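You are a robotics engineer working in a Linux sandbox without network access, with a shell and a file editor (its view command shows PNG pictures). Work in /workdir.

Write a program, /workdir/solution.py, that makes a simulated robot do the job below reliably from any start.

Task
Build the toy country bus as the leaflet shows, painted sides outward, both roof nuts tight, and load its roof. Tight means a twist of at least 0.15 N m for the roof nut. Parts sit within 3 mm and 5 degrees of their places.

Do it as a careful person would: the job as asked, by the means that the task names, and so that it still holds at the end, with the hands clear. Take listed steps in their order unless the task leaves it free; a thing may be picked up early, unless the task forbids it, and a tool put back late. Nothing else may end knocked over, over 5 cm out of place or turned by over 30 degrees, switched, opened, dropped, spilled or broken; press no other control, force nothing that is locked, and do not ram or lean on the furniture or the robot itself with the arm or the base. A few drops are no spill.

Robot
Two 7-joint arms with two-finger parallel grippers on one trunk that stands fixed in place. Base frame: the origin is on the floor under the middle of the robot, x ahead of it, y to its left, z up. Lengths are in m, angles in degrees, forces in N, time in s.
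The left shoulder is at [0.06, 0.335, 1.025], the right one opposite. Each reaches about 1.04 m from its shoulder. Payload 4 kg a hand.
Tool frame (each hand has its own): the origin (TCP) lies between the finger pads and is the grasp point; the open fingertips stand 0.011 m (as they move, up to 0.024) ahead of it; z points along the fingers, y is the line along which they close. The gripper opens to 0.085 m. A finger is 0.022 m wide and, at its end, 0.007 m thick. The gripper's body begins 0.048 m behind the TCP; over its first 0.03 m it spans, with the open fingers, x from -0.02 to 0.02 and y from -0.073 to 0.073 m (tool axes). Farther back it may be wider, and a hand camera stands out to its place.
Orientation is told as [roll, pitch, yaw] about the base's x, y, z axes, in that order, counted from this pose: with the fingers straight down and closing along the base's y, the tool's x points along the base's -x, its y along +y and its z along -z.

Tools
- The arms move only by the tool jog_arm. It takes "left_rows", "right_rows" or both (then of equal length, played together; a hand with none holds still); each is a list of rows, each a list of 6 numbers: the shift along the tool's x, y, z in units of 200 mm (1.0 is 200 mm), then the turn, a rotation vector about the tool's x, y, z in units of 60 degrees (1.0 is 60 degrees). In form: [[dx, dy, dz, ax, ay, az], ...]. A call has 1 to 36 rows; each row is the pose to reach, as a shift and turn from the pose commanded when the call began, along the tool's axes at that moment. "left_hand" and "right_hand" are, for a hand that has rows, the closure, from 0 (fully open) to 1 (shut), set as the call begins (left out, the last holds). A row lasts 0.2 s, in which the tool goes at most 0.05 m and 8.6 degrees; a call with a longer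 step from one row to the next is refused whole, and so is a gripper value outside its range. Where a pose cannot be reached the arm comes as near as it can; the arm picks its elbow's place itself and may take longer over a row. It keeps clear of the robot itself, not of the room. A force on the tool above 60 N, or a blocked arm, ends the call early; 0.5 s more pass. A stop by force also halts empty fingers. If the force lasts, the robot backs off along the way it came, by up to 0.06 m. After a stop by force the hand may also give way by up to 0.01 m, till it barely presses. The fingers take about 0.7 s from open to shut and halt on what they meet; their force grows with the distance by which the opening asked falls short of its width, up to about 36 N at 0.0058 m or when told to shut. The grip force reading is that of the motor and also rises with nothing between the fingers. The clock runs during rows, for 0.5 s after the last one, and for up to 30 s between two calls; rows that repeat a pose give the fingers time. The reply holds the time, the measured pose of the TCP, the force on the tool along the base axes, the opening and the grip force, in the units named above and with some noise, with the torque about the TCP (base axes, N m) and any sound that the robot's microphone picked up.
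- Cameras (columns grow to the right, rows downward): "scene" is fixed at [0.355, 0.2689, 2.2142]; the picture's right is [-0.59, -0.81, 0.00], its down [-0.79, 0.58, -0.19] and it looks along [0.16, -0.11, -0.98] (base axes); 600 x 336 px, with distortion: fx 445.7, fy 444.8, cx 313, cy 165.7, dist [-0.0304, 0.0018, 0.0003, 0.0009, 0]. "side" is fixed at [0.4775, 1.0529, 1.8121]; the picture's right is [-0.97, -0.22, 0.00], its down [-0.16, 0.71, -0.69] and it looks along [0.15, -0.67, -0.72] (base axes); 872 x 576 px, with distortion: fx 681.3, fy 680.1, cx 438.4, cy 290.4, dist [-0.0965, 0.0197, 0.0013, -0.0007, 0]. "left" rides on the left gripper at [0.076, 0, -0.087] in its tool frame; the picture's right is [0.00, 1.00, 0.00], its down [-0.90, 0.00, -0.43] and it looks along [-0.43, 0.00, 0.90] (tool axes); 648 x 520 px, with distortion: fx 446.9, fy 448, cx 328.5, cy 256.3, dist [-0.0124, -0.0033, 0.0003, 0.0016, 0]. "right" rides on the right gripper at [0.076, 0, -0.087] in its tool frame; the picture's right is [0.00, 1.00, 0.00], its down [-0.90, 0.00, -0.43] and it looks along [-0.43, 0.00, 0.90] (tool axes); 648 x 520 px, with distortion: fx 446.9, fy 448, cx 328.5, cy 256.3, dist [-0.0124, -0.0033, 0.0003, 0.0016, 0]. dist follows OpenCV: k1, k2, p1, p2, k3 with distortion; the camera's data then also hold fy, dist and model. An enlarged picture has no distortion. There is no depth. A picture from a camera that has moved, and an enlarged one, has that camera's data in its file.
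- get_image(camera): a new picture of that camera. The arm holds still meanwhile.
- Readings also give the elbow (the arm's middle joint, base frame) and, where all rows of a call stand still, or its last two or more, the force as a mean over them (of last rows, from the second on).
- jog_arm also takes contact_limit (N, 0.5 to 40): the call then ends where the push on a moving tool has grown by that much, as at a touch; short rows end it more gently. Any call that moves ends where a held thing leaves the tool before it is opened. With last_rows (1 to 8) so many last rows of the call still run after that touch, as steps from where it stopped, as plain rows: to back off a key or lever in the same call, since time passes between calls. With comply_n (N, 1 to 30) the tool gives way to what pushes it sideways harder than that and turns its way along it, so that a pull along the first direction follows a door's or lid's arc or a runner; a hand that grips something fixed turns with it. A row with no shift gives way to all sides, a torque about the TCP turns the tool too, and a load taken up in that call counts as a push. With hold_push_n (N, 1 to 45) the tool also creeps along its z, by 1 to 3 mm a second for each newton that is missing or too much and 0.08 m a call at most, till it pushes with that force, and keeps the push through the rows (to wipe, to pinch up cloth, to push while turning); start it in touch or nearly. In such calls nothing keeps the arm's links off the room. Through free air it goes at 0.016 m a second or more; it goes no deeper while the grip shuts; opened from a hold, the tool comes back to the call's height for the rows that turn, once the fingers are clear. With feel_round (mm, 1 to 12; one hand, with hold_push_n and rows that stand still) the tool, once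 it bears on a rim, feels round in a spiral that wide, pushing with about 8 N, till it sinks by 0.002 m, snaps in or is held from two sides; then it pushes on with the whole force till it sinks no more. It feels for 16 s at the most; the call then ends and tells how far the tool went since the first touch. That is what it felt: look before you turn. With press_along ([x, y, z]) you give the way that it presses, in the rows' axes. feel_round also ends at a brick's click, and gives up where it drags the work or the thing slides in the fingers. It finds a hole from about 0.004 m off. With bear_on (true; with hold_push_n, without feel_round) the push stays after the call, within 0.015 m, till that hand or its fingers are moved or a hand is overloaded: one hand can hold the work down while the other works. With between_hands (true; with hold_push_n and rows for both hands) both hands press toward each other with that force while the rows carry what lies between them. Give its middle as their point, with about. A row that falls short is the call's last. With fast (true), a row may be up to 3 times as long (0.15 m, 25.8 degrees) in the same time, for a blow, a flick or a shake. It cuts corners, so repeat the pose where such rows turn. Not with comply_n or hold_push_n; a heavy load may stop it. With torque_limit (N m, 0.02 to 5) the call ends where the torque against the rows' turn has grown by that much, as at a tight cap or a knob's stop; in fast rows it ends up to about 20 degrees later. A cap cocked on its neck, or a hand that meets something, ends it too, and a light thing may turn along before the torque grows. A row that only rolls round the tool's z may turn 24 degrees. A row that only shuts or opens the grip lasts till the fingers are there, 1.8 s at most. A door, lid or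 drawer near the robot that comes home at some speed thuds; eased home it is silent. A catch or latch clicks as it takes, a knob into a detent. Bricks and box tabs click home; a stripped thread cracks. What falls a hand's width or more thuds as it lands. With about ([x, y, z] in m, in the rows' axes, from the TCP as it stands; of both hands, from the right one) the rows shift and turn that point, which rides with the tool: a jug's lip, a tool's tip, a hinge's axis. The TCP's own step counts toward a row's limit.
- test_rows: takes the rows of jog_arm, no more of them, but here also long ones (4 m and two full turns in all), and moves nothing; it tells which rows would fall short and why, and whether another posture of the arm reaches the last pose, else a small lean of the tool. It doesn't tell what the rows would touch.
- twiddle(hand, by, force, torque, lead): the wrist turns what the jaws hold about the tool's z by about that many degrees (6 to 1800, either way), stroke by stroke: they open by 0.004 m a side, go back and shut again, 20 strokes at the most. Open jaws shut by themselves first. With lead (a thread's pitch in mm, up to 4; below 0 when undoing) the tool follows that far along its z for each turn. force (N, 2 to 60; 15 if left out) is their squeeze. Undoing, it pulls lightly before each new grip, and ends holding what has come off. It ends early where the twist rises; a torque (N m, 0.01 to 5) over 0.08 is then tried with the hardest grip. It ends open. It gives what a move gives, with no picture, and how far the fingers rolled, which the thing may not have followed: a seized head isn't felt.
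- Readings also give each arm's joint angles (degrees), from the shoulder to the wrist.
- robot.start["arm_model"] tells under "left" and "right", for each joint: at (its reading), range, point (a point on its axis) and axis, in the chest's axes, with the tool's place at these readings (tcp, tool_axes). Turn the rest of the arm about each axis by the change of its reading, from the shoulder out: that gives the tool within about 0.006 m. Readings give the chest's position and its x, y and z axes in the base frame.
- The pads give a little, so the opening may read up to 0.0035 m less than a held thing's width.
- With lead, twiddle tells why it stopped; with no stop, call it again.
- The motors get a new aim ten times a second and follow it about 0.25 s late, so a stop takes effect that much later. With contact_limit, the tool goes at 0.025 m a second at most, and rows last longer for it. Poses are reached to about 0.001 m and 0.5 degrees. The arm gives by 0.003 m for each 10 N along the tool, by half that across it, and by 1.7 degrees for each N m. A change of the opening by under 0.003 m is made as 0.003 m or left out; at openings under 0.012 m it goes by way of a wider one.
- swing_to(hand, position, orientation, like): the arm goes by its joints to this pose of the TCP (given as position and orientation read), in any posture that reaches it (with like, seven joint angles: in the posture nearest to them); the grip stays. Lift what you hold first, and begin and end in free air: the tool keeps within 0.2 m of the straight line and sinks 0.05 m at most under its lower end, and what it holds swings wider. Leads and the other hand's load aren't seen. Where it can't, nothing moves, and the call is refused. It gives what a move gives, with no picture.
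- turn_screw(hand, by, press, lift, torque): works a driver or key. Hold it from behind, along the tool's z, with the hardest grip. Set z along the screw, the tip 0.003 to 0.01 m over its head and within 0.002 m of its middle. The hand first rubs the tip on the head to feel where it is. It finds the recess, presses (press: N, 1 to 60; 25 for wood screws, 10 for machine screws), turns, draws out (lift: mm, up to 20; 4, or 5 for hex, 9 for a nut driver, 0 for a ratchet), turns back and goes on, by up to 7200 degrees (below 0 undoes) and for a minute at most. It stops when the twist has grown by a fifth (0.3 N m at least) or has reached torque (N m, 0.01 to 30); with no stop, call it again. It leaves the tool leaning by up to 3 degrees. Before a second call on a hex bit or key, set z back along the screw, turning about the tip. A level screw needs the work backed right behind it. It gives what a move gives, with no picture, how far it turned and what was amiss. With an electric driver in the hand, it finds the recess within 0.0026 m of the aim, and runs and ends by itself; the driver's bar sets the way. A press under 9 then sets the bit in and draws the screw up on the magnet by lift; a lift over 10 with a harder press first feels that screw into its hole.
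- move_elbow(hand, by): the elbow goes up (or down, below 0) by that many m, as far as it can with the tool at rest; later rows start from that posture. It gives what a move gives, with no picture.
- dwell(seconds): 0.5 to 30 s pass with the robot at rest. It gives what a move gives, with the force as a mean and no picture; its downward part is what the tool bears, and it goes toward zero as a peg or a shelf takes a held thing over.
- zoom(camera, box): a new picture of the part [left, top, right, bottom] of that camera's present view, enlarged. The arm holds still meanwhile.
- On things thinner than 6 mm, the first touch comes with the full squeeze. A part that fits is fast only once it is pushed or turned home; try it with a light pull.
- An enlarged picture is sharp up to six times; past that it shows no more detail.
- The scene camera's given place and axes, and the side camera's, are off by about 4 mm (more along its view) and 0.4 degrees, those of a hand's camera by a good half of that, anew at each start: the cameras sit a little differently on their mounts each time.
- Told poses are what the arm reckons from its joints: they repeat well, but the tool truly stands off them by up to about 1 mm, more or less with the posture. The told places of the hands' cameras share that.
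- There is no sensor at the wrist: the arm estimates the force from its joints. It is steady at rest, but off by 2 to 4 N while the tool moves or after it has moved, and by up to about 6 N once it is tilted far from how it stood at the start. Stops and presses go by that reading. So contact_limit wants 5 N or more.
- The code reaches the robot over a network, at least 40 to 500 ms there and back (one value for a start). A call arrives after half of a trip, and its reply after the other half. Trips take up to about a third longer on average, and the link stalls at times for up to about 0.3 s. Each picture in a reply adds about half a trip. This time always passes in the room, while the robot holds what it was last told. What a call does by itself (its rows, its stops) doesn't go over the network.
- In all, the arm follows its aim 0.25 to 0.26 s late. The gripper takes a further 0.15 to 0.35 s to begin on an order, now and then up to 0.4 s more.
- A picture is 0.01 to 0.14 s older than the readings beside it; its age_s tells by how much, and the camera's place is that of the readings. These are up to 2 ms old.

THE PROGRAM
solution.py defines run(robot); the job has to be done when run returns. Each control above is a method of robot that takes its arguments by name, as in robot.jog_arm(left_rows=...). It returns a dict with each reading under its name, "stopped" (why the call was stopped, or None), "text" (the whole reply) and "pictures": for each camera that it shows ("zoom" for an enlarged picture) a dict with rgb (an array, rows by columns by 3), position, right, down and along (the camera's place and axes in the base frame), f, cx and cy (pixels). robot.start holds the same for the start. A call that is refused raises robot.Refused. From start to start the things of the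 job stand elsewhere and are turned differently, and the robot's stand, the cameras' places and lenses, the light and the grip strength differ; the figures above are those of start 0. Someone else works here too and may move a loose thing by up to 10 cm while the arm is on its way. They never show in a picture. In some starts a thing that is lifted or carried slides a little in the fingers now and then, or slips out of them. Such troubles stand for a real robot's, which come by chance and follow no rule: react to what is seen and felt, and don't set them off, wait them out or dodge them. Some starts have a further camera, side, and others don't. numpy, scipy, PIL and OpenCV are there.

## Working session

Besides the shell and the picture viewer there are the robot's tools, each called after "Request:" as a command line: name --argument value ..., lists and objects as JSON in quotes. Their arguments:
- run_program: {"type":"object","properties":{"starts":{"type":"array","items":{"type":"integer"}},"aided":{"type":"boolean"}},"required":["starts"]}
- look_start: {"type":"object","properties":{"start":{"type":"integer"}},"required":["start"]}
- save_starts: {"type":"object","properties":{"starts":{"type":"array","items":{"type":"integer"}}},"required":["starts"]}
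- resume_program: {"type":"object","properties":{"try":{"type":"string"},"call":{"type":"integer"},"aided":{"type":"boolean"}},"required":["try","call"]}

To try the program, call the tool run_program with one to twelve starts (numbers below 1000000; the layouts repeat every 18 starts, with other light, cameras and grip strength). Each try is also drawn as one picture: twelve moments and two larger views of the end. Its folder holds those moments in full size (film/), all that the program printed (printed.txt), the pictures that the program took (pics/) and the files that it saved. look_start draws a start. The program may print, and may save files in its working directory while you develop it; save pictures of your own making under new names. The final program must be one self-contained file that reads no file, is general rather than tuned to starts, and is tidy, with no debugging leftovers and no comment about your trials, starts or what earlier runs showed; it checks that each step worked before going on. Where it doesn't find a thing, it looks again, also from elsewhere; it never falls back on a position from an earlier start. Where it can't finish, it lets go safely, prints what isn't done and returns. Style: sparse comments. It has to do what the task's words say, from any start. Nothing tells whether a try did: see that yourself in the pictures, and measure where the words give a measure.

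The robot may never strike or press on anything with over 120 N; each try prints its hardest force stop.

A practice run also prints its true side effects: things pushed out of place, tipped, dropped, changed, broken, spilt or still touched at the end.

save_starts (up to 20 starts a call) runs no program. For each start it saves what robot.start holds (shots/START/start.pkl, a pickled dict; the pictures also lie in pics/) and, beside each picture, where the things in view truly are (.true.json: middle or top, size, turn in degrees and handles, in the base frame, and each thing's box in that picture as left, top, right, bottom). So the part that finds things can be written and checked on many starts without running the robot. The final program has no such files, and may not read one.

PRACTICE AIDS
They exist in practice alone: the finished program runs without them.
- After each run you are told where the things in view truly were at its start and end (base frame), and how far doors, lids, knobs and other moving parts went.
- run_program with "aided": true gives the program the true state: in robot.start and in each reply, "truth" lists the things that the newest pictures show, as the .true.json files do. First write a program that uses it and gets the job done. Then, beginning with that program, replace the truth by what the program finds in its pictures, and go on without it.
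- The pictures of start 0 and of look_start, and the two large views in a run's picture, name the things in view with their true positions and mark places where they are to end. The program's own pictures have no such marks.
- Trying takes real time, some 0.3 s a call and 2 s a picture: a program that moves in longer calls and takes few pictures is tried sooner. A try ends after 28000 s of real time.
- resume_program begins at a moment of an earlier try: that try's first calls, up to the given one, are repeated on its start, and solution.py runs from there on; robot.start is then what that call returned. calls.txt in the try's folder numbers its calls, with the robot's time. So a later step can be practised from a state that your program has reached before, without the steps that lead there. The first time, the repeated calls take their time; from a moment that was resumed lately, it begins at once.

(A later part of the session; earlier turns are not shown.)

```bash
cd /workdir; cat src/p6_plan.py src/p7_bench.py
```

```text
# ---------------------------------------------------------------- room for the hand, and ways to grasp

MARGINS = np.array([1, 2, 3, 5, 8, 12]) * MM
Plan = collections.namedtuple('Plan', 'merit arm start goal grasp width opening')


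class Relief:
    """The height of all that stands on the table, in 1 mm cells, widened by each of the margins."""

    def __init__(self, placed, table):
        self.corner = table[:2, 3] - (0.45, 0.65)
        height = np.full((900, 1300), table[2, 3], np.float32)
        for shape, T in placed:
            for solid in shape.body:
                cells = self.cells(apply(T, solid.points))
                (i, j), (k, m) = cells.min(0), cells.max(0) + 1
                places = np.stack(np.mgrid[i:k, j:m], -1) * MM + self.corner
                normals = solid.planes[:, :3] @ T[:3, :3].T
                rate = np.where(np.abs(normals[:, 2]) < 1e-6, 1e-6, normals[:, 2])
                levels = (normals @ T[:3, 3] - solid.planes[:, 3] - places @ normals[:, :2].T) / rate
                top, bottom = levels[..., rate > 0].min(-1), levels[..., rate < 0].max(-1)
                height[i:k, j:m] = np.maximum(height[i:k, j:m], np.where(top >= bottom, top, 0))
        self.maps = []
        for margin, step in zip(MARGINS, np.diff(MARGINS, prepend=0)):
            size = 2 * round(step / MM) + 1
            height = cv2.dilate(height, cv2.getStructuringElement(cv2.MORPH_ELLIPSE, (size, size)))
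            self.maps.append(height + np.float32(0.5 * MM + 0.4 * margin))

    def cells(self, points):
        return np.clip(np.rint((points[..., :2] - self.corner) / MM).astype(np.int32), 0, (899, 1299))

    def distances(self):
        bare = self.maps[0] < self.maps[0].min() + MM
        return cv2.distanceTransform(bare.astype(np.uint8), cv2.DIST_L2, 5) * MM

    def clearance(self, points):
        """The level distance from a cloud of points to the nearest thing."""
        cells = self.cells(points)
        return self.distances[cells[..., 0], cells[..., 1]].min(-1)

    def lift(self, points, grade=-1):
        """How far a cloud of points must rise to keep that margin; below zero it may sink."""
        cells = self.cells(points)
        return (self.maps[grade][cells[..., 0], cells[..., 1]] - points[..., 2]).max(-1)


@functools.lru_cache(None)
def hand_cloud(millimetres):
    """Points on the fingers, and on the rest of the hand, in the tool frame."""
    solids = gripper(millimetres).body
    return (np.vstack([solid.sample(4 * MM) for solid in solids[:4]]),
            np.vstack([solid.sample((9 if solid.radius < 0.1 else 20) * MM) for solid in solids[4:]]))


def hand_lift(relief, opening, axes, places, grade):
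    """How far the hand, turned so and put at each of the places, must rise to keep a margin."""
    fingers, rest = hand_cloud(round(min(opening, WIDE) / MM))
    return np.maximum(relief.lift(places[:, None] + fingers @ axes.T, grade),
                      relief.lift(places[:, None] + rest @ axes.T, min(grade + 2, len(MARGINS) - 1)))


@functools.lru_cache(None)
def faces(shape):
    """Pairs of opposite faces that the pads can take: axis, middle, width, and a 1 mm map of them.

    The map reads 1 where both pads bear, and far below zero where something stands in their way."""
    spans = {(axis, *np.round([solid.points[:, axis].min(), solid.points[:, axis].max()], 4))
             for solid in shape.body if solid.radius > min(15 * MM, 0.9 * shape.radius) or solid.paint == 'brass'
             for axis in range(3)}
    spans |= {(axis, -high, high) for axis, low, high in spans if (axis, -high, -low) in spans}
    found = []
    for axis, low, high in sorted(spans):
        if 5.5 * MM < high - low < 76 * MM:
            plane = np.delete(np.arange(3), axis)
            corner, end = shape.points.min(0)[plane] - 1.5 * MM, shape.points.max(0)[plane] + 2 * MM
            grid = np.stack(np.meshgrid(*map(np.arange, corner, end, (MM, MM)), indexing='ij'), -1)
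            inside = [shape.holds(np.insert(grid, axis, level, -1))
                      for level in (low + 0.6 * MM, high - 0.6 * MM, low - 0.8 * MM, high + 0.8 * MM)]
            bearing = (inside[0] & inside[1]) - 1000.0 * (inside[2] | inside[3])
            if (bearing > 0).sum() > 30:
                found.append((axis, (low + high) / 2, high - low, corner, bearing))
    return found


@functools.lru_cache(50)
def holds(shape, up, leans):
    """Ways to hold a shape whose up is given: width, tool axes, TCP places and their merits, in its frame."""
    up, found = unit(up), []
    for axis, middle, width, corner, bearing in faces(shape):
        closing = np.eye(3)[axis]
        if abs(closing @ up) > 0.72 or (shape.is_round and axis == 0):
            continue
        plane = np.delete(np.arange(3), axis)
        rise = unit(up - closing * (closing @ up))
        side = np.cross(closing, rise)
        patch = np.insert(corner + np.argwhere(bearing > 0) * MM, axis, middle, 1)
        top, tip = (patch @ rise).max(), fingertip(width)
        centre = np.clip(shape.middle @ side, (patch @ side).min(), (patch @ side).max())
        along = centre + np.r_[-85:-30:10, -25:26:2.5, 35:90:10] * MM
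        along = along[(along > (patch @ side).min() - 25 * MM) & (along < (patch @ side).max() + 25 * MM)]
        u, v = np.meshgrid(along, top + np.arange(-10 * MM, tip, MM), indexing='ij')
        places = closing * middle + u.reshape(-1, 1) * side + v.reshape(-1, 1) * rise
        s, t = np.mgrid[-10:11:2, 1:37:2].reshape(2, -1) * MM
        for lean in np.radians(leans):
            ahead = side * np.sin(lean) - rise * np.cos(lean)
            across = np.cross(closing, ahead)
            pad = places[:, None] + s[:, None] * across + (tip - t)[:, None] * ahead
            cells = np.clip(np.rint((pad[..., plane] - corner) / MM).astype(int), 0, np.array(bearing.shape) - 1)
            touch = bearing[cells[..., 0], cells[..., 1]]
            area = 4 * np.where(touch > 0, t < 30 * MM, touch).sum(1)
            good = (area > 30) & ((touch > 0) @ t > 3.3 * MM * (touch > 0).sum(1))
            if good.any():
                share = np.maximum(touch[good], 0) / np.maximum(touch[good], 0).sum(1, keepdims=True)
                arm = np.einsum('ij,ijk->ik', share, pad[good]) - shape.middle
                merit = (4 * np.sqrt(np.minimum(area[good], 300) / 300) - 0.08 * np.abs(arm @ side) / MM
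                         - 0.01 * np.abs(arm @ rise) / MM - 0.1 * np.maximum(share @ t / MM - 16, 0)
                         - 1.5 * lean ** 2 - 4 * (closing @ up) ** 2)
                if shape.is_round and axis == 1:
                    aside = np.abs((places[good] - shape.middle) @ across) / MM
                    merit -= 0.3 * np.maximum(aside - 4, 0) if lean else 100 * (aside > 1)
                found += [(width, np.c_[sign * across, sign * closing, ahead], places[good], merit) for sign in (1, -1)]
    return sorted(found, key=lambda hold: -hold[3].max())


def room(relief, T, axes, places, openings):
    """For each TCP place on a part at T, the number of margins that the hand keeps there."""
    places = apply(T, places)
    _, first, column = np.unique(relief.cells(places) @ (1300, 1), return_index=True, return_inverse=True)
    kept = np.zeros(len(places), int)
    for grade, opening in enumerate(openings):
        floor = places[first, 2] + hand_lift(relief, opening, T[:3, :3] @ axes, places[first], grade)
        kept += (kept == grade) & (places[:, 2] >= floor[column])
        if kept.max() <= grade:
            break
    return kept


def strain(rise):
    """The cost of leaning the hand, from the upward part of its z axis."""
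    lean = np.arccos(np.clip(-rise, -1, 1))
    return 1.5 * lean ** 2 + 10 * max(lean - 0.95, 0) ** 2


def best_plan(arms, shape, starts, goals, before, after, leans=range(-60, 61, 5)):
    """The best way to take a part from one of its start poses to one of the goals, or None.

    Starts and goals are (pose, cost) pairs. before and after are the reliefs at the two ends."""
    worth = np.array([-np.inf, -3.0, -1.2, -0.5, 0.0])
    up = starts[0][0][2, :3]
    best = Plan(-20, *[None] * 6)
    for width, axes, places, merit in holds(shape, tuple(up.round(2)), leans):
        if merit.max() < best.merit:
            break
        level = [(T, cost + max(strain(T[2, :3] @ axes[:, 2]) - strain(up @ axes[:, 2]), 0))
                 for T, cost in goals if T[2, :3] @ axes[:, 2] < -0.15 and abs(T[2, :3] @ axes[:, 1]) < 0.2]
        openings = [width + 2 * margin + 2 * MM for margin in MARGINS[:4] if width + 2 * margin <= WIDE]
        ends = [(starts, before, openings), (level, after, [width + 4.5 * MM] * 4)]
        sample, rooms = frame(places[merit.argmax()], axes), {}
        for arm in arms if level else ():
            total, picks = merit, []
            for end, (poses, relief, widths) in enumerate(ends):
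                values = np.full((len(poses), len(places)), -np.inf)
                for k, (T, cost) in enumerate(poses):
                    tool = T @ sample
                    slack = arm.ease(tool)
                    if slack > -15 * MM:
                        if (end, k) not in rooms:
                            rooms[end, k] = room(relief, T, axes, places, widths)
                        low_view = max(66 * MM - tool[2, :3] @ CAMERA[:3, 3], 0) / (20 * MM)
                        sight_line = np.linspace(apply(T, (0, 0, 15 * MM)), (tool @ CAMERA)[:3, 3], 30)
                        blind = end and relief.lift(sight_line, 0) > 0
                        values[k] = worth[rooms[end, k]] - cost - low_view - blind + min(slack - 25 * MM, 0) / (25 * MM)
                total, picks = total + values.max(0), picks + [values.argmax(0)]
                if total.max() < best.merit:
                    break
            else:
                for n in np.argsort(-total)[:12]:
                    grasp, start, goal = frame(places[n], axes), starts[picks[0][n]][0], level[picks[1][n]][0]
                    if total[n] > best.merit and min(arm.ease(start @ grasp), arm.ease(goal @ grasp)) > 0:
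                        best = Plan(total[n], arm, start, goal, grasp, width, min(WIDE, openings[rooms[0, picks[0][n]][n] - 1]))
    return best if best.arm else None


# ---------------------------------------------------------------- the table and what is known to be on it

TABLE = frame((0.87, 0.08, 0.74))
SEARCH_ORDER = ['chassis', 'roof', 'leaflet', 'tailboard', 'windscreen', 'bonnet', *(f'{paint} seat' for paint in SEAT_X),
                'board', 'board', 'crest', 'ladder', 'grille', 'sack', 'oranges', 'suitcase', 'nut', 'nut', 'wheel', 'churn']
SURE, PLAIN, LIKELY, FOUND = 0.68, 0.78, 1.0, 1.45
SAG, PLAY, THREAD = 9 * MM, 3.5 * MM, 6 * MM


class Thing:
    """A part. Once it is fitted, base is what it stands on and step is its place in STEPS."""

    def __init__(self, kind):
        self.kind, self.shape = kind, SHAPES[kind]
        self.pose, self.base, self.step = None, None, None

    @property
    def middle(self):
        return apply(self.pose, self.shape.middle)

    @property
    def stands(self):
        return self.pose[2, 2] > 0.9


class Bench:
    """Keeps track of the things and moves the arms among them."""

    def __init__(self, robot):
        self.robot = robot
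        self.arms = [Arm(robot, hand) for hand in HANDS]
        self.table = TABLE
        self.things = [Thing(kind) for kind in SEARCH_ORDER]
        self.chassis, self.roof, self.leaflet = self.things[:3]
        self.active, self.assemblies = None, {}

    @property
    def level(self):
        return self.table[2, 3]

    def family(self, thing):
        """The thing and all that is fitted on it."""
        return [thing] + [rider for part in self.things if part.base is thing for rider in self.family(part)]

    def loose(self):
        return [thing for thing in self.things[1:] if not thing.base and thing is not self.leaflet]

    def site(self, step):
        """What the part of a step stands on, and its place there."""
        _, base, (x, y, z, yaw) = STEPS[step]
        return getattr(self, base), upright(x * MM, y * MM, z * MM, yaw)

    def sits(self, thing, step):
        """Whether a part is on the pegs of that step, or a nut on its stud."""
        base, place = self.site(step)
        above, beside = thing.shape.misfit(thing.pose, base.pose @ place)
        return thing.stands and beside < PLAY and abs(above) < PLAY + THREAD * (thing.kind == 'nut')

    def join(self, thing, step):
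        base, place = self.site(step)
        thing.pose, thing.base, thing.step = base.pose @ place, base, step

    def put(self, thing, T):
        """Gives the thing a new pose; all that is joined to it goes along."""
        shift = T @ inv(thing.pose)
        for member in self.family(self.chassis if thing.base else thing):
            member.pose = shift @ member.pose

    def placed(self, without=()):
        return [(t.shape, t.pose) for t in self.things if t.pose is not None and t not in without]

    def relief(self, without=()):
        return Relief(self.placed([*without, *(arm.held for arm in self.arms)]), self.table)

    def assembly(self, members):
        """One shape for things that are fitted together, in the frame of the first."""
        key = tuple((member, member.step) for member in members)
        if len(members) == 1:
            return members[0].shape
        if key not in self.assemblies:
            back = inv(members[0].pose)
            self.assemblies[key] = Shape([solid.moved(back @ t.pose) for t in members for solid in t.shape.solids], 3.0)
        return self.assemblies[key]

    # ------------------------------------------------------------ moving

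    def headroom(self, arm, relief, T, opening=None, grade=-1, sag=0.0):
        """How far the hand, with what it holds, must rise from the pose to stand clear."""
        lift = max(hand_lift(relief, width, T[:3, :3], T[None, :3, 3], grade % len(MARGINS))[0]
                   for width in {arm.width, opening or arm.width})
        return max(lift, relief.lift(apply(T @ arm.grip, arm.held.shape.cloud), grade) + sag) if arm.held else lift

    def move(self, arm, goal, opening=None, **options):
        """A straight move in free air."""
        stopped = arm.glide(goal, opening, **options)
        if stopped and stopped != 'out of reach':
            raise Trouble(f'the {arm.hand} arm was stopped: {stopped}')
        if arm.held and not arm.grips():
            raise Trouble(f'the {arm.held.kind} left the hand')
        arm.settle()

    def travel(self, arm, goal, opening=None):
        """Up, across and down to the goal, which the hand must be able to reach from above."""
        if self.active not in (None, arm):
            self.park(self.active)
        self.active = arm
        relief, start = self.relief(), arm.tool
        way = [arm.within(T) for T in [start] + arm.line(arm.aim, goal, 12 * MM)]
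        height = max(T[2, 3] + self.headroom(arm, relief, T, opening, sag=SAG) for T in way)
        if height > start[2, 3] + MM:
            self.move(arm, raised(arm.aim @ arm.bias, height - start[2, 3]))
        self.move(arm, raised(goal, max(0, height - goal[2, 3])), opening)
        if height > goal[2, 3] + 0.2 * MM:
            self.move(arm, goal, step=30 * MM)

    def park(self, arm):
        self.active = None
        self.travel(arm, tool_pose((0.42, 0.55 * arm.side, 1.03), 180, (0, -15)))
        self.active = None

    # ------------------------------------------------------------ looking

    def view_from(self, eye, target, arms=None):
        """A picture by whichever open hand gets there most easily."""
        poses = {arm: arm.viewpoint(eye, target) for arm in arms or self.arms}
        arm = max(poses, key=lambda a: min(a.slack(poses[a]), 30 * MM) + 5 * MM * (a is self.active))
        goal = arm.within(poses[arm])
        self.travel(arm, raised(goal, max(0, self.headroom(arm, self.relief(), goal, WIDE))), WIDE)
        return arm, arm.picture()

    def look_at(self, target, offsets, arms=None):
        eyes = (np.minimum(target + offset, (0.82, 1, 2)) for offset in offsets)
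        return [arm.view(picture) for arm, picture in (self.view_from(eye, target, arms) for eye in eyes)]

    def look_round(self, target, distance):
        return self.look_at(target, distance * unit([(0, 0.5, 1), (0.2, 0, 1), (-0.6, 0, 1), (0, -0.5, 1)]))

    def overview(self, shift=0.0):
        """Views of the whole table from above and from its near side."""
        x = self.table[0, 3] - 0.16 + shift
        views = []
        for arm, rows in zip(self.arms, ((0.1, 0.3, 0.5), (0.0, -0.17, -0.34))):
            stations = [((0.43, rows[0] + 0.1 * arm.side, self.level + 0.36), (x + 0.07, rows[0], self.level))]
            stations += [((x, y + shift, self.level + 0.41), (x, y + shift, self.level)) for y in rows]
            pictures = [self.view_from(eye, target, [arm])[1] for eye, target in stations]
            arm.calibrate(pictures)
            views += [arm.view(picture) for picture in pictures]
        return views

    def sights(self, views, without):
        sights = [Colours(view, self.table) for view in views]
        for sight in sights:
            sight.expect(self.placed(without))
        return sights

    def survey(self):
        """Finds the table and everything on it."""
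        for shift in (0.0, -0.05, 0.03):
            views = self.overview(shift)
            self.table = fit(SHAPES['table'], TABLE, views, np.r_[10 * MM, 10 * MM, 0.1 * MM, np.radians([0.01, 0.01, 1])]).pose
            self.park(self.active)
            scene = View(self.robot.get_image(camera='scene')['pictures']['scene'])
            sights = [Colours(view, self.table) for view in views + [scene]]
            for thing in sorted(self.things, key=lambda t: t.pose is None):
                if thing.pose is None:
                    found = (search(sights, thing.shape, self.table, self.placed(), range(-135, -44, 5)) if thing is self.leaflet
                             else search(sights[:-1], thing.shape, self.table, self.placed()))
                    thing.pose = found[0][1] if found and found[0][0] > FOUND else None
                for sight in sights if thing.pose is not None else ():
                    sight.open &= ~silhouette(sight.view, thing.shape, thing.pose, 1)
            missing = [thing.kind for thing in self.things if thing.pose is None and thing is not self.leaflet]
            if not missing:
                break
        else:
            raise Trouble(f'these were not found: {", ".join(missing)}')
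        for thing in self.loose():
            self.orient(thing, views)
            if thing.kind in ALIKE_BOTH_WAYS and thing.pose[:3, 0] @ self.chassis.pose[:3, 0] < 0:
                thing.pose = thing.pose @ turn('z', 180)

    def look_across(self, thing):
        across = thing.pose[:3, int(thing.kind == 'board')]
        return self.look_at(thing.middle, [0.24 * UP + side * 0.13 * across for side in (1, -1)])

    def orient(self, thing, views):
        """Tells a standing part's front from its back by its mark."""
        if thing.shape.mark and thing.stands:
            score = mark_score(self.sights(views, [thing]), thing.shape, thing.pose)
            if abs(score) < 0.7:
                score += 2 * mark_score(self.sights(self.look_across(thing), [thing]), thing.shape, thing.pose)
            if score < -0.3:
                thing.pose = thing.pose @ turn('z', 180)

    def reorient(self, thing, views):
        """Like orient, for a part that may have tumbled and have its holes on top."""
        self.orient(thing, views)
        if thing.kind in HOLES and thing.stands and hole_shade(views, thing.shape, thing.pose, HOLES[thing.kind]) < 0.65:
            middle = frame(thing.shape.middle)
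            thing.pose = thing.pose @ middle @ turn('y' if thing.kind == 'board' else 'x', 180) @ inv(middle)

    def refit(self, shape, T, views, near, far, without, axes=None, latest=None):
        """A fit with the usual doubt, or where that is clearly better a wide one from the latest pose."""
        others = self.placed(without)
        close = fit(shape, T, views, near, others, axes)
        wide = fit(shape, T if latest is None else latest, views, far, others, axes)
        gain = wide.extent * (wide.quality - 0.6) - close.extent * (close.quality - 0.6)
        if wide.quality > close.quality + 0.05 and gain > 0.06 * close.extent + 5:
            return fit(shape, wide.pose, views, near, others, axes)
        return close

    def confirm(self, thing, *views):
        """Corrects the pose of a thing, and of what is fitted on it. False if it isn't there."""
        members = self.family(thing)
        shape = self.assembly(members)
        askew = thing in self.loose() and shape.offset(thing.pose, shape.laid(thing.pose, self.level)) > PLAY
        near, far = (np.r_[mm * MM, mm * MM, 0.8 * MM, np.radians([1.0 if askew else 0.15] * 2),
                           min(mm * MM / shape.radius, np.radians(degrees))] for mm, degrees in ((1.5, 1.5), (8, 8)))
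        T, quality, _ = self.refit(shape, thing.pose, views, near, far, members)
        if quality > SURE:
            self.put(thing, T)
        return quality > SURE

    def confirm_held(self, arm, view):
        """Corrects where the held part sits in the fingers. False if it isn't seen there."""
        thing = arm.held
        sag, closing = 2.0 if thing is self.roof else 0.3, view.tool[:3, 1]
        level = unit(np.cross(closing, UP))
        axes = np.c_[level, closing, np.cross(level, closing)]
        near, far = (np.r_[along * MM, 0.3 * MM, down * MM, np.radians([sag, degrees, 0.3])]
                     for along, down, degrees in ((1, 1, 0.7), (3, 6, 5)))
        pads = frame((0, 0, fingertip(arm.span) - 8 * MM))
        for swings in ([0], range(-96, 97, 12)):
            guesses = (view.tool @ pads @ turn('y', swing) @ inv(pads) @ arm.grip for swing in swings)
            fits = [self.refit(thing.shape, view.tool @ arm.first_grip, [view], near, far, [thing], axes, T) for T in guesses]
            T, quality, _ = max(fits, key=lambda found: (found.quality - SURE) * found.extent)
            if quality > SURE:
                arm.grip = inv(view.tool) @ T
                break
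        thing.pose = view.tool @ arm.grip
        return quality > SURE

    def refind(self, thing, views):
        """Searches for a thing that isn't where it was: in these views, then on the whole table."""
        members, last = self.family(thing), thing.pose
        shape = self.assembly(members)
        for everywhere in (False, True):
            views = views + self.overview() if everywhere else views
            sights, others = self.sights(views, members), self.placed(members)
            standing = search(sights, shape, self.table, others)[:1]
            if thing is self.chassis:
                if standing and standing[0][0] > FOUND:
                    return self.put(thing, standing[0][1])
                continue
            places = [*blobs(sights, shape, self.relief(members), self.table), *(apply(T, shape.middle) for _, T in standing)]
            merit, thing.pose = search_freely(sights, shape, places, self.level, others, last)
            if merit > LIKELY:
                close = self.look_round(thing.middle, 0.15 + shape.radius)
                merit, thing.pose = search_freely(self.sights(close, members), shape, [thing.middle], self.level, others, thing.pose)
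                if merit > FOUND:
                    self.confirm(self.chassis, *close)
                    return self.reorient(thing, close)
            thing.pose = last
        raise Trouble(f'the {thing.kind} was not found')

    def has_moved(self, thing, views):
        members = self.family(thing)
        shape = self.assembly(members)
        T, quality, extent = fit(shape, thing.pose, views, spread(1, 1), self.placed(members))
        return extent > 60 and (quality < SURE or shape.offset(T, thing.pose) > PLAY)

    def review(self, focus):
        """Looks again at a thing and at all that is near it, and searches for what has moved."""
        views = self.look_round(focus.middle, 0.38)
        if not self.confirm(self.chassis, *views) and self.has_moved(self.chassis, views):
            self.refind(self.chassis, views)
        others = [t for t in self.loose() if t is not focus]
        if focus in self.loose():
            self.refind(focus, views)
        others += [t for t in self.things if t.base and self.family(t) == [t] and not (self.roof.base and t.step in LOCKED_IN)]
        for thing in (t for t in others if self.has_moved(t, views)):
            step, thing.base, thing.step = thing.step, None, None
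            with contextlib.suppress(Trouble):
                self.refind(thing, views)
            if step is not None and self.sits(thing, step):
                self.join(thing, step)
```

```bash
cd /workdir; cat src/p8_job.py
```

```text
# ---------------------------------------------------------------- building the bus

PEG, STUD = 9 * MM, 16 * MM
TOUCH, PATIENCE, AWKWARD = 6, 8, -2.5
BERTH, SIDELONG = (-0.255, -0.11, 0), (-0.12, 0, 0.17)
HANDLES = {'bonnet': 0.5, 'windscreen': 1.0, 'orange seat': 0.0, 'purple seat': 0.2}
DROPS = {'board': 11 * MM}
SEARCH = [(0, 0, 0), (0, 0, 0), (1.5, 0, 0), (-1.5, 0, 0), (0, 1.5, 0), (0, -1.5, 0),
          (3, 0, 0), (-3, 0, 0), (0, 0, 1.5), (0, 0, -1.5)]
TORQUE, PROOF, PITCH = 0.3, 0.23, 1 * MM


def variants(shape, T, half=False):
    """The poses that come to the same as T."""
    spins = range(0, 180 if half else 360, 30) if shape.is_round and abs(T[2, 2]) > 0.995 else [0]
    return [T @ turn('z', angle) for angle in spins]


class Builder(Bench):
    def __init__(self, robot):
        super().__init__(robot)
        self.focus = self.chassis

    # ------------------------------------------------------------ taking and standing down

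    def plan(self, thing, goals, start=None, **limits):
        """The best way to carry a thing, from its own place or another, to one of the goals."""
        after = self.relief([thing])
        start = thing.pose if start is None else start
        before = Relief(self.placed([thing]) + [(thing.shape, start)], self.table)
        starts = [(T, 0.0) for T in variants(thing.shape, start, half=True)]
        return best_plan(self.arms, thing.shape, starts, goals, before, after, **limits)

    def take(self, thing, plan):
        """Looks at the thing from close by and grasps it."""
        arm, twirl, self.focus = plan.arm, inv(thing.pose) @ plan.start, thing
        for back in (35 * MM, 90 * MM):
            look = plan.start @ plan.grasp @ frame((0, 0, -back))
            look = raised(look, max(0, self.headroom(arm, self.relief(), look, plan.opening)))
            self.travel(arm, arm.within(look), plan.opening)
            if seen := self.confirm(thing.base or thing, arm.look()):
                break
        if not seen or thing.shape.offset(thing.pose @ twirl, plan.start) > 7 * MM:
            raise Trouble(f'the {thing.kind} is not where it was')
        thing.pose = thing.pose @ twirl
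        goal = thing.pose @ plan.grasp
        self.travel(arm, raised(goal, max(8 * MM, self.headroom(arm, self.relief(), goal, grade=4))))
        if arm.glide(goal, step=10 * MM, contact_limit=TOUCH) and arm.tool[2, 3] > goal[2, 3] + 3 * MM:
            raise Trouble(f'something is in the way of the {thing.kind}')
        arm.span = plan.width
        if arm.jaws(0) > plan.width + 2 * MM or not arm.grips():
            arm.jaws(plan.opening)
            raise Trouble(f'the fingers missed the {thing.kind}')
        arm.held, slip = thing, untwist(inv(arm.tool) @ goal) * (1, 0, 1, 0, 1, 0)
        arm.grip = arm.first_grip = twist(slip) @ inv(plan.grasp)

    def let_go(self, arm, play=5 * MM):
        arm.held.pose, arm.held = arm.tool @ arm.grip, None
        arm.jaws(min(WIDE, arm.span + play))

    def set_down(self, arm, goal):
        """Lays the held part on the table and sees that it stays as laid."""
        thing = arm.held
        self.travel(arm, raised(goal @ inv(arm.grip), 15 * MM))
        for _ in range(3):
            self.confirm_held(arm, arm.look())
            if gap(thing.pose, goal)[1] < 3:
                break
            self.travel(arm, raised(goal @ inv(arm.grip), 15 * MM))
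        self.move(arm, raised(goal @ inv(arm.grip), 6 * MM))
        arm.glide(raised(goal @ inv(arm.grip), -6 * MM), step=3 * MM, contact_limit=TOUCH)
        self.let_go(arm, 10 * MM)
        thing.pose = thing.shape.laid(thing.pose, self.level)
        self.move(arm, arm.within(arm.tool @ frame((0, 0, -35 * MM))), step=15 * MM)
        if not self.confirm(thing, arm.look()):
            raise Trouble(f'the {thing.kind} did not stay as it was laid')

    def spots(self, thing, rests, banned=(), elbow_room=45 * MM):
        """Free places on the table, the handiest first: for each, the thing's poses there with their costs."""
        shape, relief = thing.shape, Relief(self.placed([thing]) + list(banned), self.table)
        grid = table_grid(self.table, 12 * MM)[:28].reshape(-1, 3)
        stances = [(turn('z', yaw_of(self.chassis.pose) + angle) @ rest, 0 if shape.is_round else abs(angle) / 90)
                   for rest in rests for angle in (0, -30, 30, -60, 60, -90, 90, -120, 120, -150, 150, 180)]
        gaps = []
        for T, _ in stances:
            points = grid[:, None] + apply(T, shape.cloud[::4])
            gaps.append(relief.clearance(points) * on_table(self.table, points, 15 * MM).all(1))
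        far = np.min([np.linalg.norm((grid - arm.shoulder)[:, :2], axis=1) for arm in self.arms], axis=0)
        brink = np.abs(apply(inv(self.table), grid)[:, :2]) - SHAPES['table'].points.max(0)[:2]
        edge = np.maximum(brink + (elbow_room, 100 * MM), 0) @ (1, 0.5)
        score = (np.minimum(gaps[0], elbow_room) - 0.5 * np.maximum(far - 0.63, 0) - edge
                 - 0.04 * np.linalg.norm(grid - thing.pose[:3, 3], axis=1)) - (gaps[0] < 15 * MM)
        while score.max() > -0.2:
            k = score.argmax()
            yield [(frame(grid[k]) @ T, cost) for (T, cost), left in zip(stances, gaps) if left[k] >= 15 * MM]
            score[np.linalg.norm(grid - grid[k], axis=1) < elbow_room + 5 * MM] = -1

    def leading_to(self, thing, stances, goals, **limits):
        """Those of the stances from which one carry reaches a goal, each with the cost of that."""
        plans = ((T, self.plan(thing, goals, T, **limits)) for T, _ in stances)
        return [(T, 2 - plan.merit / 2) for T, plan in plans if plan]

    def stages(self, thing, banned, choose):
        """The sets of poses by way of which a thing comes to stand in a free place, the last set first."""
        for turnings, elbow_room in ((0, 45 * MM), (3, 80 * MM)):
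            rests = thing.shape.rests if turnings else thing.shape.rests[:1]
            for stances in itertools.islice(self.spots(thing, rests, banned, elbow_room), 12):
                stages = [self.plan(thing, stances) and choose([stance for stance in stances if stance[0][2, 2] > 0.99])]
                while stages[-1]:
                    if self.plan(thing, stages[-1]):
                        return stages
                    stances = [stance for stance in stances if not any(stance[0] is T for T, _ in stages[-1])]
                    stages.append(len(stages) <= turnings and self.leading_to(thing, stances, stages[-1]))

    def carry(self, thing, stages):
        fallen = not thing.stands
        for goals in reversed(stages):
            plan = self.plan(thing, goals)
            if not plan:
                raise Trouble(f'no grasp serves to turn the {thing.kind}')
            self.take(thing, plan)
            self.set_down(plan.arm, plan.goal)
        if fallen and thing.shape.mark:
            self.reorient(thing, self.look_across(thing))
            if not thing.stands:
                raise Trouble(f'the {thing.kind} stands on its head')

    def restand(self, thing, banned=(), choose=list):
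        """Stands a loose thing upright in a free place, turning it over step by step if it has fallen.

        Where the hand has no room for that, a neighbour is moved away first."""
        relief = Relief([(thing.shape, thing.pose)], self.table)
        gaps = {t: relief.clearance(apply(t.pose, t.shape.cloud)) for t in self.loose() if t is not thing}
        neighbours = sorted((t for t in gaps if gaps[t] < 50 * MM), key=gaps.get)
        while not (stages := self.stages(thing, banned, choose)):
            if not neighbours:
                raise Trouble(f'the hand has no room to move the {thing.kind}')
            other = neighbours.pop(0)
            self.carry(other, self.stages(other, [*banned, (other.shape, other.pose)], list) or [])
        self.carry(thing, stages)

    def put_aside(self, arm):
        """Lays down what the hand holds, where that is easiest with the grip as it is."""
        thing, relief = arm.held, self.relief()
        self.confirm_held(arm, arm.look())

        def effort(goal):
            tool = goal @ inv(arm.grip)
            return max(hand_lift(relief, arm.span + 10 * MM, tool[:3, :3], tool[None, :3, 3], 1)[0], 0) + max(10 * MM - arm.ease(tool), 0)

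        spots = itertools.islice(self.spots(thing, [thing.shape.rest_like(thing.pose)]), 12)
        self.set_down(arm, min((T for stances in spots for T, _ in stances), key=effort))

    # ------------------------------------------------------------ fitting parts

    def line_up(self, arm, base, place, height):
        """Brings the held part to that height over its place, going by the pictures."""
        thing = arm.held
        for _ in range(4):
            view = arm.look()
            if not self.confirm_held(arm, view):
                raise Trouble(f'the {thing.kind} is not seen in the fingers')
            if thing is not self.roof and not self.confirm(base, view):
                raise Trouble('the bus is not seen under the hand')
            goal = base.pose @ place
            above, beside = thing.shape.misfit(thing.pose, goal)
            if above < height + 4 * MM and beside < 0.7 * MM:
                return
            if above > height + 4 * MM or beside > 3 * MM:
                self.move(arm, raised(goal, max(height, (thing.pose - goal)[2, 3])) @ inv(arm.grip))
            if arm.glide(raised(goal, height) @ inv(arm.grip), step=10 * MM, contact_limit=TOUCH):
                self.move(arm, raised(arm.tool, 6 * MM))
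            elif above < height + 4 * MM and beside < 2 * MM:
                return
            arm.settle()

    def hover(self, arm, goal, height):
        """Carries the held part over the goal, or a little aside where something tall is close."""
        relief = self.relief()
        poses = [goal @ frame((x * MM, 0, 0)) @ inv(arm.grip) for x in (0, 8, -8)]
        heights = [max(height, self.headroom(arm, relief, T, grade=3)) for T in poses]
        k = np.argmin(np.add(heights, (0, 30 * MM, 30 * MM)))
        self.travel(arm, arm.within(raised(poses[k], heights[k])))

    def insert(self, arm, base, place, drop):
        """Lowers the held part onto its pegs, trying round about them if it misses."""
        thing = arm.held
        height = max((STUD if thing is self.roof else PEG) + 3 * MM, drop + MM)
        floor = (base.pose @ place @ inv(arm.grip))[2, 3] + drop
        self.hover(arm, base.pose @ place, height + 7 * MM)
        closing = yaw_of(inv(arm.grip) @ turn('z', 90))
        for along, across, swivel in SEARCH:
            shift = apply(turn('z', closing), (across * MM, along * MM, 0))
            aim = place @ upright(*shift, np.degrees(swivel * MM / thing.shape.radius))
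            self.line_up(arm, base, aim, height)
            if self.slide_home(arm, base.pose @ aim, floor) if drop else self.lower_home(arm, base, aim):
                return
            self.move(arm, raised(arm.tool, max(height - (thing.pose - base.pose @ place)[2, 3], 4 * MM)))
        raise Trouble(f'the {thing.kind} did not go onto its pegs')

    def lower_home(self, arm, base, place):
        """The pegs need no push, and a push on an overhang would tip the bus."""
        low, unslid = (raised(base.pose @ place, MM) @ inv(grip) for grip in (arm.grip, arm.first_grip))
        low[2, 3] = min(low[2, 3], unslid[2, 3] + MM)
        arm.glide(low, step=2 * MM, contact_limit=TOUCH)
        view = arm.look()
        seen = self.confirm_held(arm, view) and (arm.held is self.roof or self.confirm(base, view))
        return seen and arm.held.shape.misfit(arm.held.pose, base.pose @ place)[0] < 4.5 * MM

    def slide_home(self, arm, goal, floor):
        """Where the fingers can't follow the part down, it slides onto its pegs between them."""
        low = goal @ inv(arm.grip)
        low[2, 3] = max(low[2, 3], floor)
        arm.glide(low, step=3 * MM, contact_limit=TOUCH)
        arm.jaws(arm.span + 2.5 * MM)
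        top = apply(goal, arm.held.shape.points)[:, 2].max()
        over = raised(low, top + 3.5 * MM - apply(low, hand_cloud(12)[0])[:, 2].min())
        arm.glide(over)
        if arm.jaws(0) < arm.span - 5 * MM:
            arm.glide(raised(over, -9 * MM), step=3 * MM, contact_limit=15)
            arm.glide(over)
            arm.grip = inv(arm.tool) @ goal
            return True
        arm.jaws(arm.span + 2.5 * MM)
        arm.glide(raised(low, floor - low[2, 3]), step=3 * MM, contact_limit=TOUCH)
        arm.jaws(0)
        arm.held.pose = raised(goal, PEG - 2 * MM)
        arm.grip = arm.first_grip = inv(arm.tool) @ arm.held.pose
        return False

    def set_on_stud(self, arm, base, place):
        self.hover(arm, base.pose @ place, 18 * MM)
        self.line_up(arm, base, place, 11 * MM)
        arm.glide(raised(base.pose @ place, 2 * MM) @ inv(arm.grip), step=3 * MM, contact_limit=TOUCH)

    def screw_down(self, arm, base, place):
        """Turns the nut in the fingers until it is down and has twice withstood the twist.

        A weak grip slips on the tight nut at the full torque, so the proof is made with less."""
        nut, arm.held, stops, rolled = arm.held, None, 0, 0
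        for _ in range(9):
            angle, tight = arm.tighten(PROOF if stops or rolled / 360 * PITCH > THREAD else TORQUE, PITCH)
            stops, rolled = (stops + 1) * tight, rolled + angle
            view = arm.look()
            self.confirm(base, view)
            seat = base.pose @ place
            guess = raised(seat, np.clip(arm.tool[2, 3] - fingertip(arm.span) - seat[2, 3] - 3 * MM, 0, THREAD))
            T, quality, _ = fit(nut.shape, guess, [view], np.r_[0.4 * MM, 0.4 * MM, 3 * MM, np.radians([0.1, 0.1, 15])],
                                self.placed([nut]))
            nut.pose = T if quality > SURE else guess
            height = (nut.pose - seat)[2, 3]
            if stops >= 2 and (height < PLAY or rolled / 360 * PITCH > THREAD - 2 * MM):
                return
            if quality < SURE and not tight:
                break
            self.move(arm, tool_pose(seat[:3, 3] + (max(height, 0) + 3 * MM + fingertip(arm.span)) * UP, arm.attitude(arm.aim)[0]))
        raise Trouble('the nut did not come down tight')

    def see_home(self, thing, base, place, view):
        thing.pose = base.pose @ place
        self.confirm(base, view)
        thing.pose, quality, _ = self.refit(thing.shape, base.pose @ place, [view], spread(0.8, 0.6), spread(4, 4), [thing])
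        return (quality > (SURE if thing.kind == 'nut' else PLAIN)
                and max(thing.shape.misfit(thing.pose, base.pose @ place)) < 3 * MM)

    def check(self, arm, thing, base, place):
        """Draws the hand back and sees from above and from the side whether the part sits in its place."""
        thing.pose = base.pose @ place
        self.move(arm, raised(arm.tool, 30 * MM))
        if not (self.see_home(thing, base, place, arm.look())
                and self.see_home(thing, base, place, *self.look_at(thing.middle, [SIDELONG], [arm]))):
            raise Trouble(f'the {thing.kind} does not sit in its place')

    def fetch(self, thing, goal):
        """The plan that takes a part to its place, after standing it elsewhere if no grasp serves both ends."""
        limits = dict(leans=(0,)) if thing.kind == 'nut' else {}
        goals = [(raised(T, DROPS.get(thing.kind, 0)), 0) for T in variants(thing.shape, goal)]
        plan = (thing.pose[2, 2] > 0.995 if thing.shape.is_round else thing.stands) and self.plan(thing, goals, **limits)
        if not plan or plan.merit < AWKWARD:
            self.restand(thing, choose=lambda stances: self.leading_to(thing, stances, goals, **limits))
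            plan = self.plan(thing, goals, **limits)
        if not plan:
            raise Trouble(f'no grasp takes the {thing.kind} to its place')
        return plan

    def install(self, thing, step):
        (base, place), seated = self.site(step), self.sits(thing, step)
        if seated:
            thing.pose = raised(base.pose @ place, max((thing.pose - base.pose @ place)[2, 3], 0))
        plan = self.fetch(thing, base.pose @ place)
        arm, drop = plan.arm, DROPS.get(thing.kind, 0)
        place = inv(base.pose) @ raised(plan.goal, -drop)
        if thing is self.roof:
            self.travel(arm, arm.within(raised(plan.goal @ plan.grasp, 20 * MM)), WIDE)
            self.confirm(base, arm.look())
        self.take(thing, plan)
        if thing.kind == 'nut':
            if not seated:
                self.set_on_stud(arm, base, place)
            self.screw_down(arm, base, place)
        else:
            self.insert(arm, base, place, drop)
            self.let_go(arm)
        self.check(arm, thing, base, place)

    # ------------------------------------------------------------ bringing the bus within reach

    def drag(self, goal):
        """Slides the bus to the goal by a part that is fitted on it, if one can be grasped."""
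        bus, shift = self.family(self.chassis), goal @ inv(self.chassis.pose)
        before, after = self.relief(), self.relief(bus)
        plans = {t: best_plan(self.arms, t.shape, [(t.pose, HANDLES[t.kind])], [(shift @ t.pose, 0)], before, after)
                 for t in bus if t.kind in HANDLES}
        handle = max((t for t in plans if plans[t]), key=lambda t: plans[t].merit, default=None)
        if not handle:
            return
        arm, relative = plans[handle].arm, inv(self.chassis.pose) @ handle.pose
        self.take(handle, plans[handle])
        arm.held, tool = None, goal @ relative @ inv(arm.grip)
        arm.glide(raised(tool, arm.tool[2, 3] - tool[2, 3]), step=12 * MM)
        T = arm.tool @ arm.grip @ inv(relative)
        self.put(self.chassis, upright(*T[:2, 3], goal[2, 3], yaw_of(T)))
        arm.jaws(plans[handle].opening)
        self.move(arm, raised(arm.tool, 45 * MM))
        if not self.confirm(self.chassis, arm.look()):
            raise Trouble('the bus did not follow the hand')

    def swept(self, goal):
        """The chassis's poses on its way to the goal."""
        T = self.chassis.pose
        return [upright(*(T + share * (goal - T))[:3, 3], yaw_of(T) + share * wrap(yaw_of(goal) - yaw_of(T)))
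                for share in np.linspace(0, 1, 9)]

    def nudge(self):
        """Draws the bus as near to the shoulders as the loose things allow."""
        relief, T = self.relief(self.family(self.chassis)), self.chassis.pose
        outline = self.chassis.shape.cloud[::3]
        needed = min(38 * MM, relief.clearance(apply(T, outline)))

        def effort(U):
            places = apply(U, np.array([(-158, 0, 0), (SEAT_X['green'], 0, 0), (SEAT_X['teal'], 0, 0)]) * MM)
            reach = np.min([np.linalg.norm((places - arm.shoulder)[:, :2], axis=1) for arm in self.arms], axis=0)
            return np.maximum(reach - 0.68, 0).sum() + 0.1 * gap(T, U)[0] + abs(wrap(yaw_of(U) + 90)) * 0.5 * MM

        poses = [frame((-dx * MM, dy * MM, 0)) @ T @ turn('z', angle)
                 for dx in range(0, 130, 8) for dy in range(-20, 110, 10) for angle in range(-12, 13, 3)]
        for goal in sorted(poses, key=effort):
            if effort(goal) > effort(T) - 25 * MM:
                return
            if (relief.clearance(apply(goal, outline)) >= needed
                    and min(relief.clearance(apply(U, outline)) for U in self.swept(goal)) > 8 * MM):
                return self.drag(goal)

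    def berth_pose(self):
        """Where both hands reach the bus from straight above."""
        return upright(*apply(self.table, BERTH)[:2], self.chassis.pose[2, 3], yaw_of(self.table) - 90)

    def clear_lane(self, things, goal):
        """Stands aside those of the things that lie on the bus's way to the goal."""
        lane = [(self.chassis.shape, T) for T in self.swept(self.berth_pose()) + [self.chassis.pose]]
        relief = Relief([(self.chassis.shape, T) for T in self.swept(goal)], self.table)
        for thing in sorted(things, key=lambda t: t.pose[0, 3]):
            if relief.clearance(apply(thing.pose, thing.shape.cloud)) < 12 * MM:
                self.restand(thing, lane)

    def make_way(self, thing):
        """Brings the bus nearer, as far as the next part needs it, and keeps it free of loose things."""
        berth = self.berth_pose()
        if thing.kind == 'green seat':
            self.clear_lane([t for t in self.loose() if t.kind == 'board'], berth)
        if thing.kind in ('grille', 'green seat'):
            self.nudge()
        if thing.kind in ('board', 'roof') and self.chassis.shape.offset(self.chassis.pose, berth) > 30 * MM:
            self.clear_lane(self.loose(), berth)
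            self.drag(berth)
        self.clear_lane([t for t in self.loose() if t is not thing], self.chassis.pose)

    # ------------------------------------------------------------ the job

    def steps_left(self):
        return [k for k in range(len(STEPS)) if k not in [thing.step for thing in self.things]]

    def do_step(self, step):
        parts = [thing for thing in self.loose() if thing.kind == STEPS[step][0]]
        thing = self.focus = max(parts, key=lambda t: (self.sits(t, step), t is self.focus))
        if not self.sits(thing, step):
            self.make_way(thing)
        if thing.kind == 'nut' or not self.sits(thing, step):
            self.install(thing, step)
        self.join(thing, step)

    def empty_hands(self):
        for arm in (a for a in self.arms if a.held):
            arm.jaws(0)
            if arm.grips():
                self.put_aside(arm)
            else:
                self.let_go(arm)

    def build(self):
        """Works through the steps. After any trouble, before the roof and at the end, it takes a new look at things."""
        self.survey()
        troubles, unsure = collections.Counter(), False
        while self.steps_left() or unsure:
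            try:
                if unsure:
                    self.empty_hands()
                    self.review(self.focus if self.steps_left() else self.chassis)
                    unsure = False
                else:
                    self.do_step(self.steps_left()[0])
                    unsure = [STEPS[step][0] for step in self.steps_left()[:1]] in ([], ['roof'])
            except Trouble as trouble:
                print(f'Trouble: {trouble}.')
                unsure = True
            troubles[len(self.steps_left())] += unsure
            if max(troubles.values()) > PATIENCE:
                return

    def finish(self):
        """Lets go, draws the hands clear and tells what is left undone."""
        with contextlib.suppress(Trouble):
            self.empty_hands()
        for arm in self.arms:
            with contextlib.suppress(Trouble):
                self.park(arm)
        left = [STEPS[step][0] for step in self.steps_left()]
        print(f'Not done. Still to be fitted: {", ".join(left)}.' if left else 'The bus is built and loaded.')


def run(robot):
    builder = Builder(robot)
    try:
        builder.build()
    except Trouble as trouble:
        print(f'Stopping: {trouble}.')
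    builder.finish()
```

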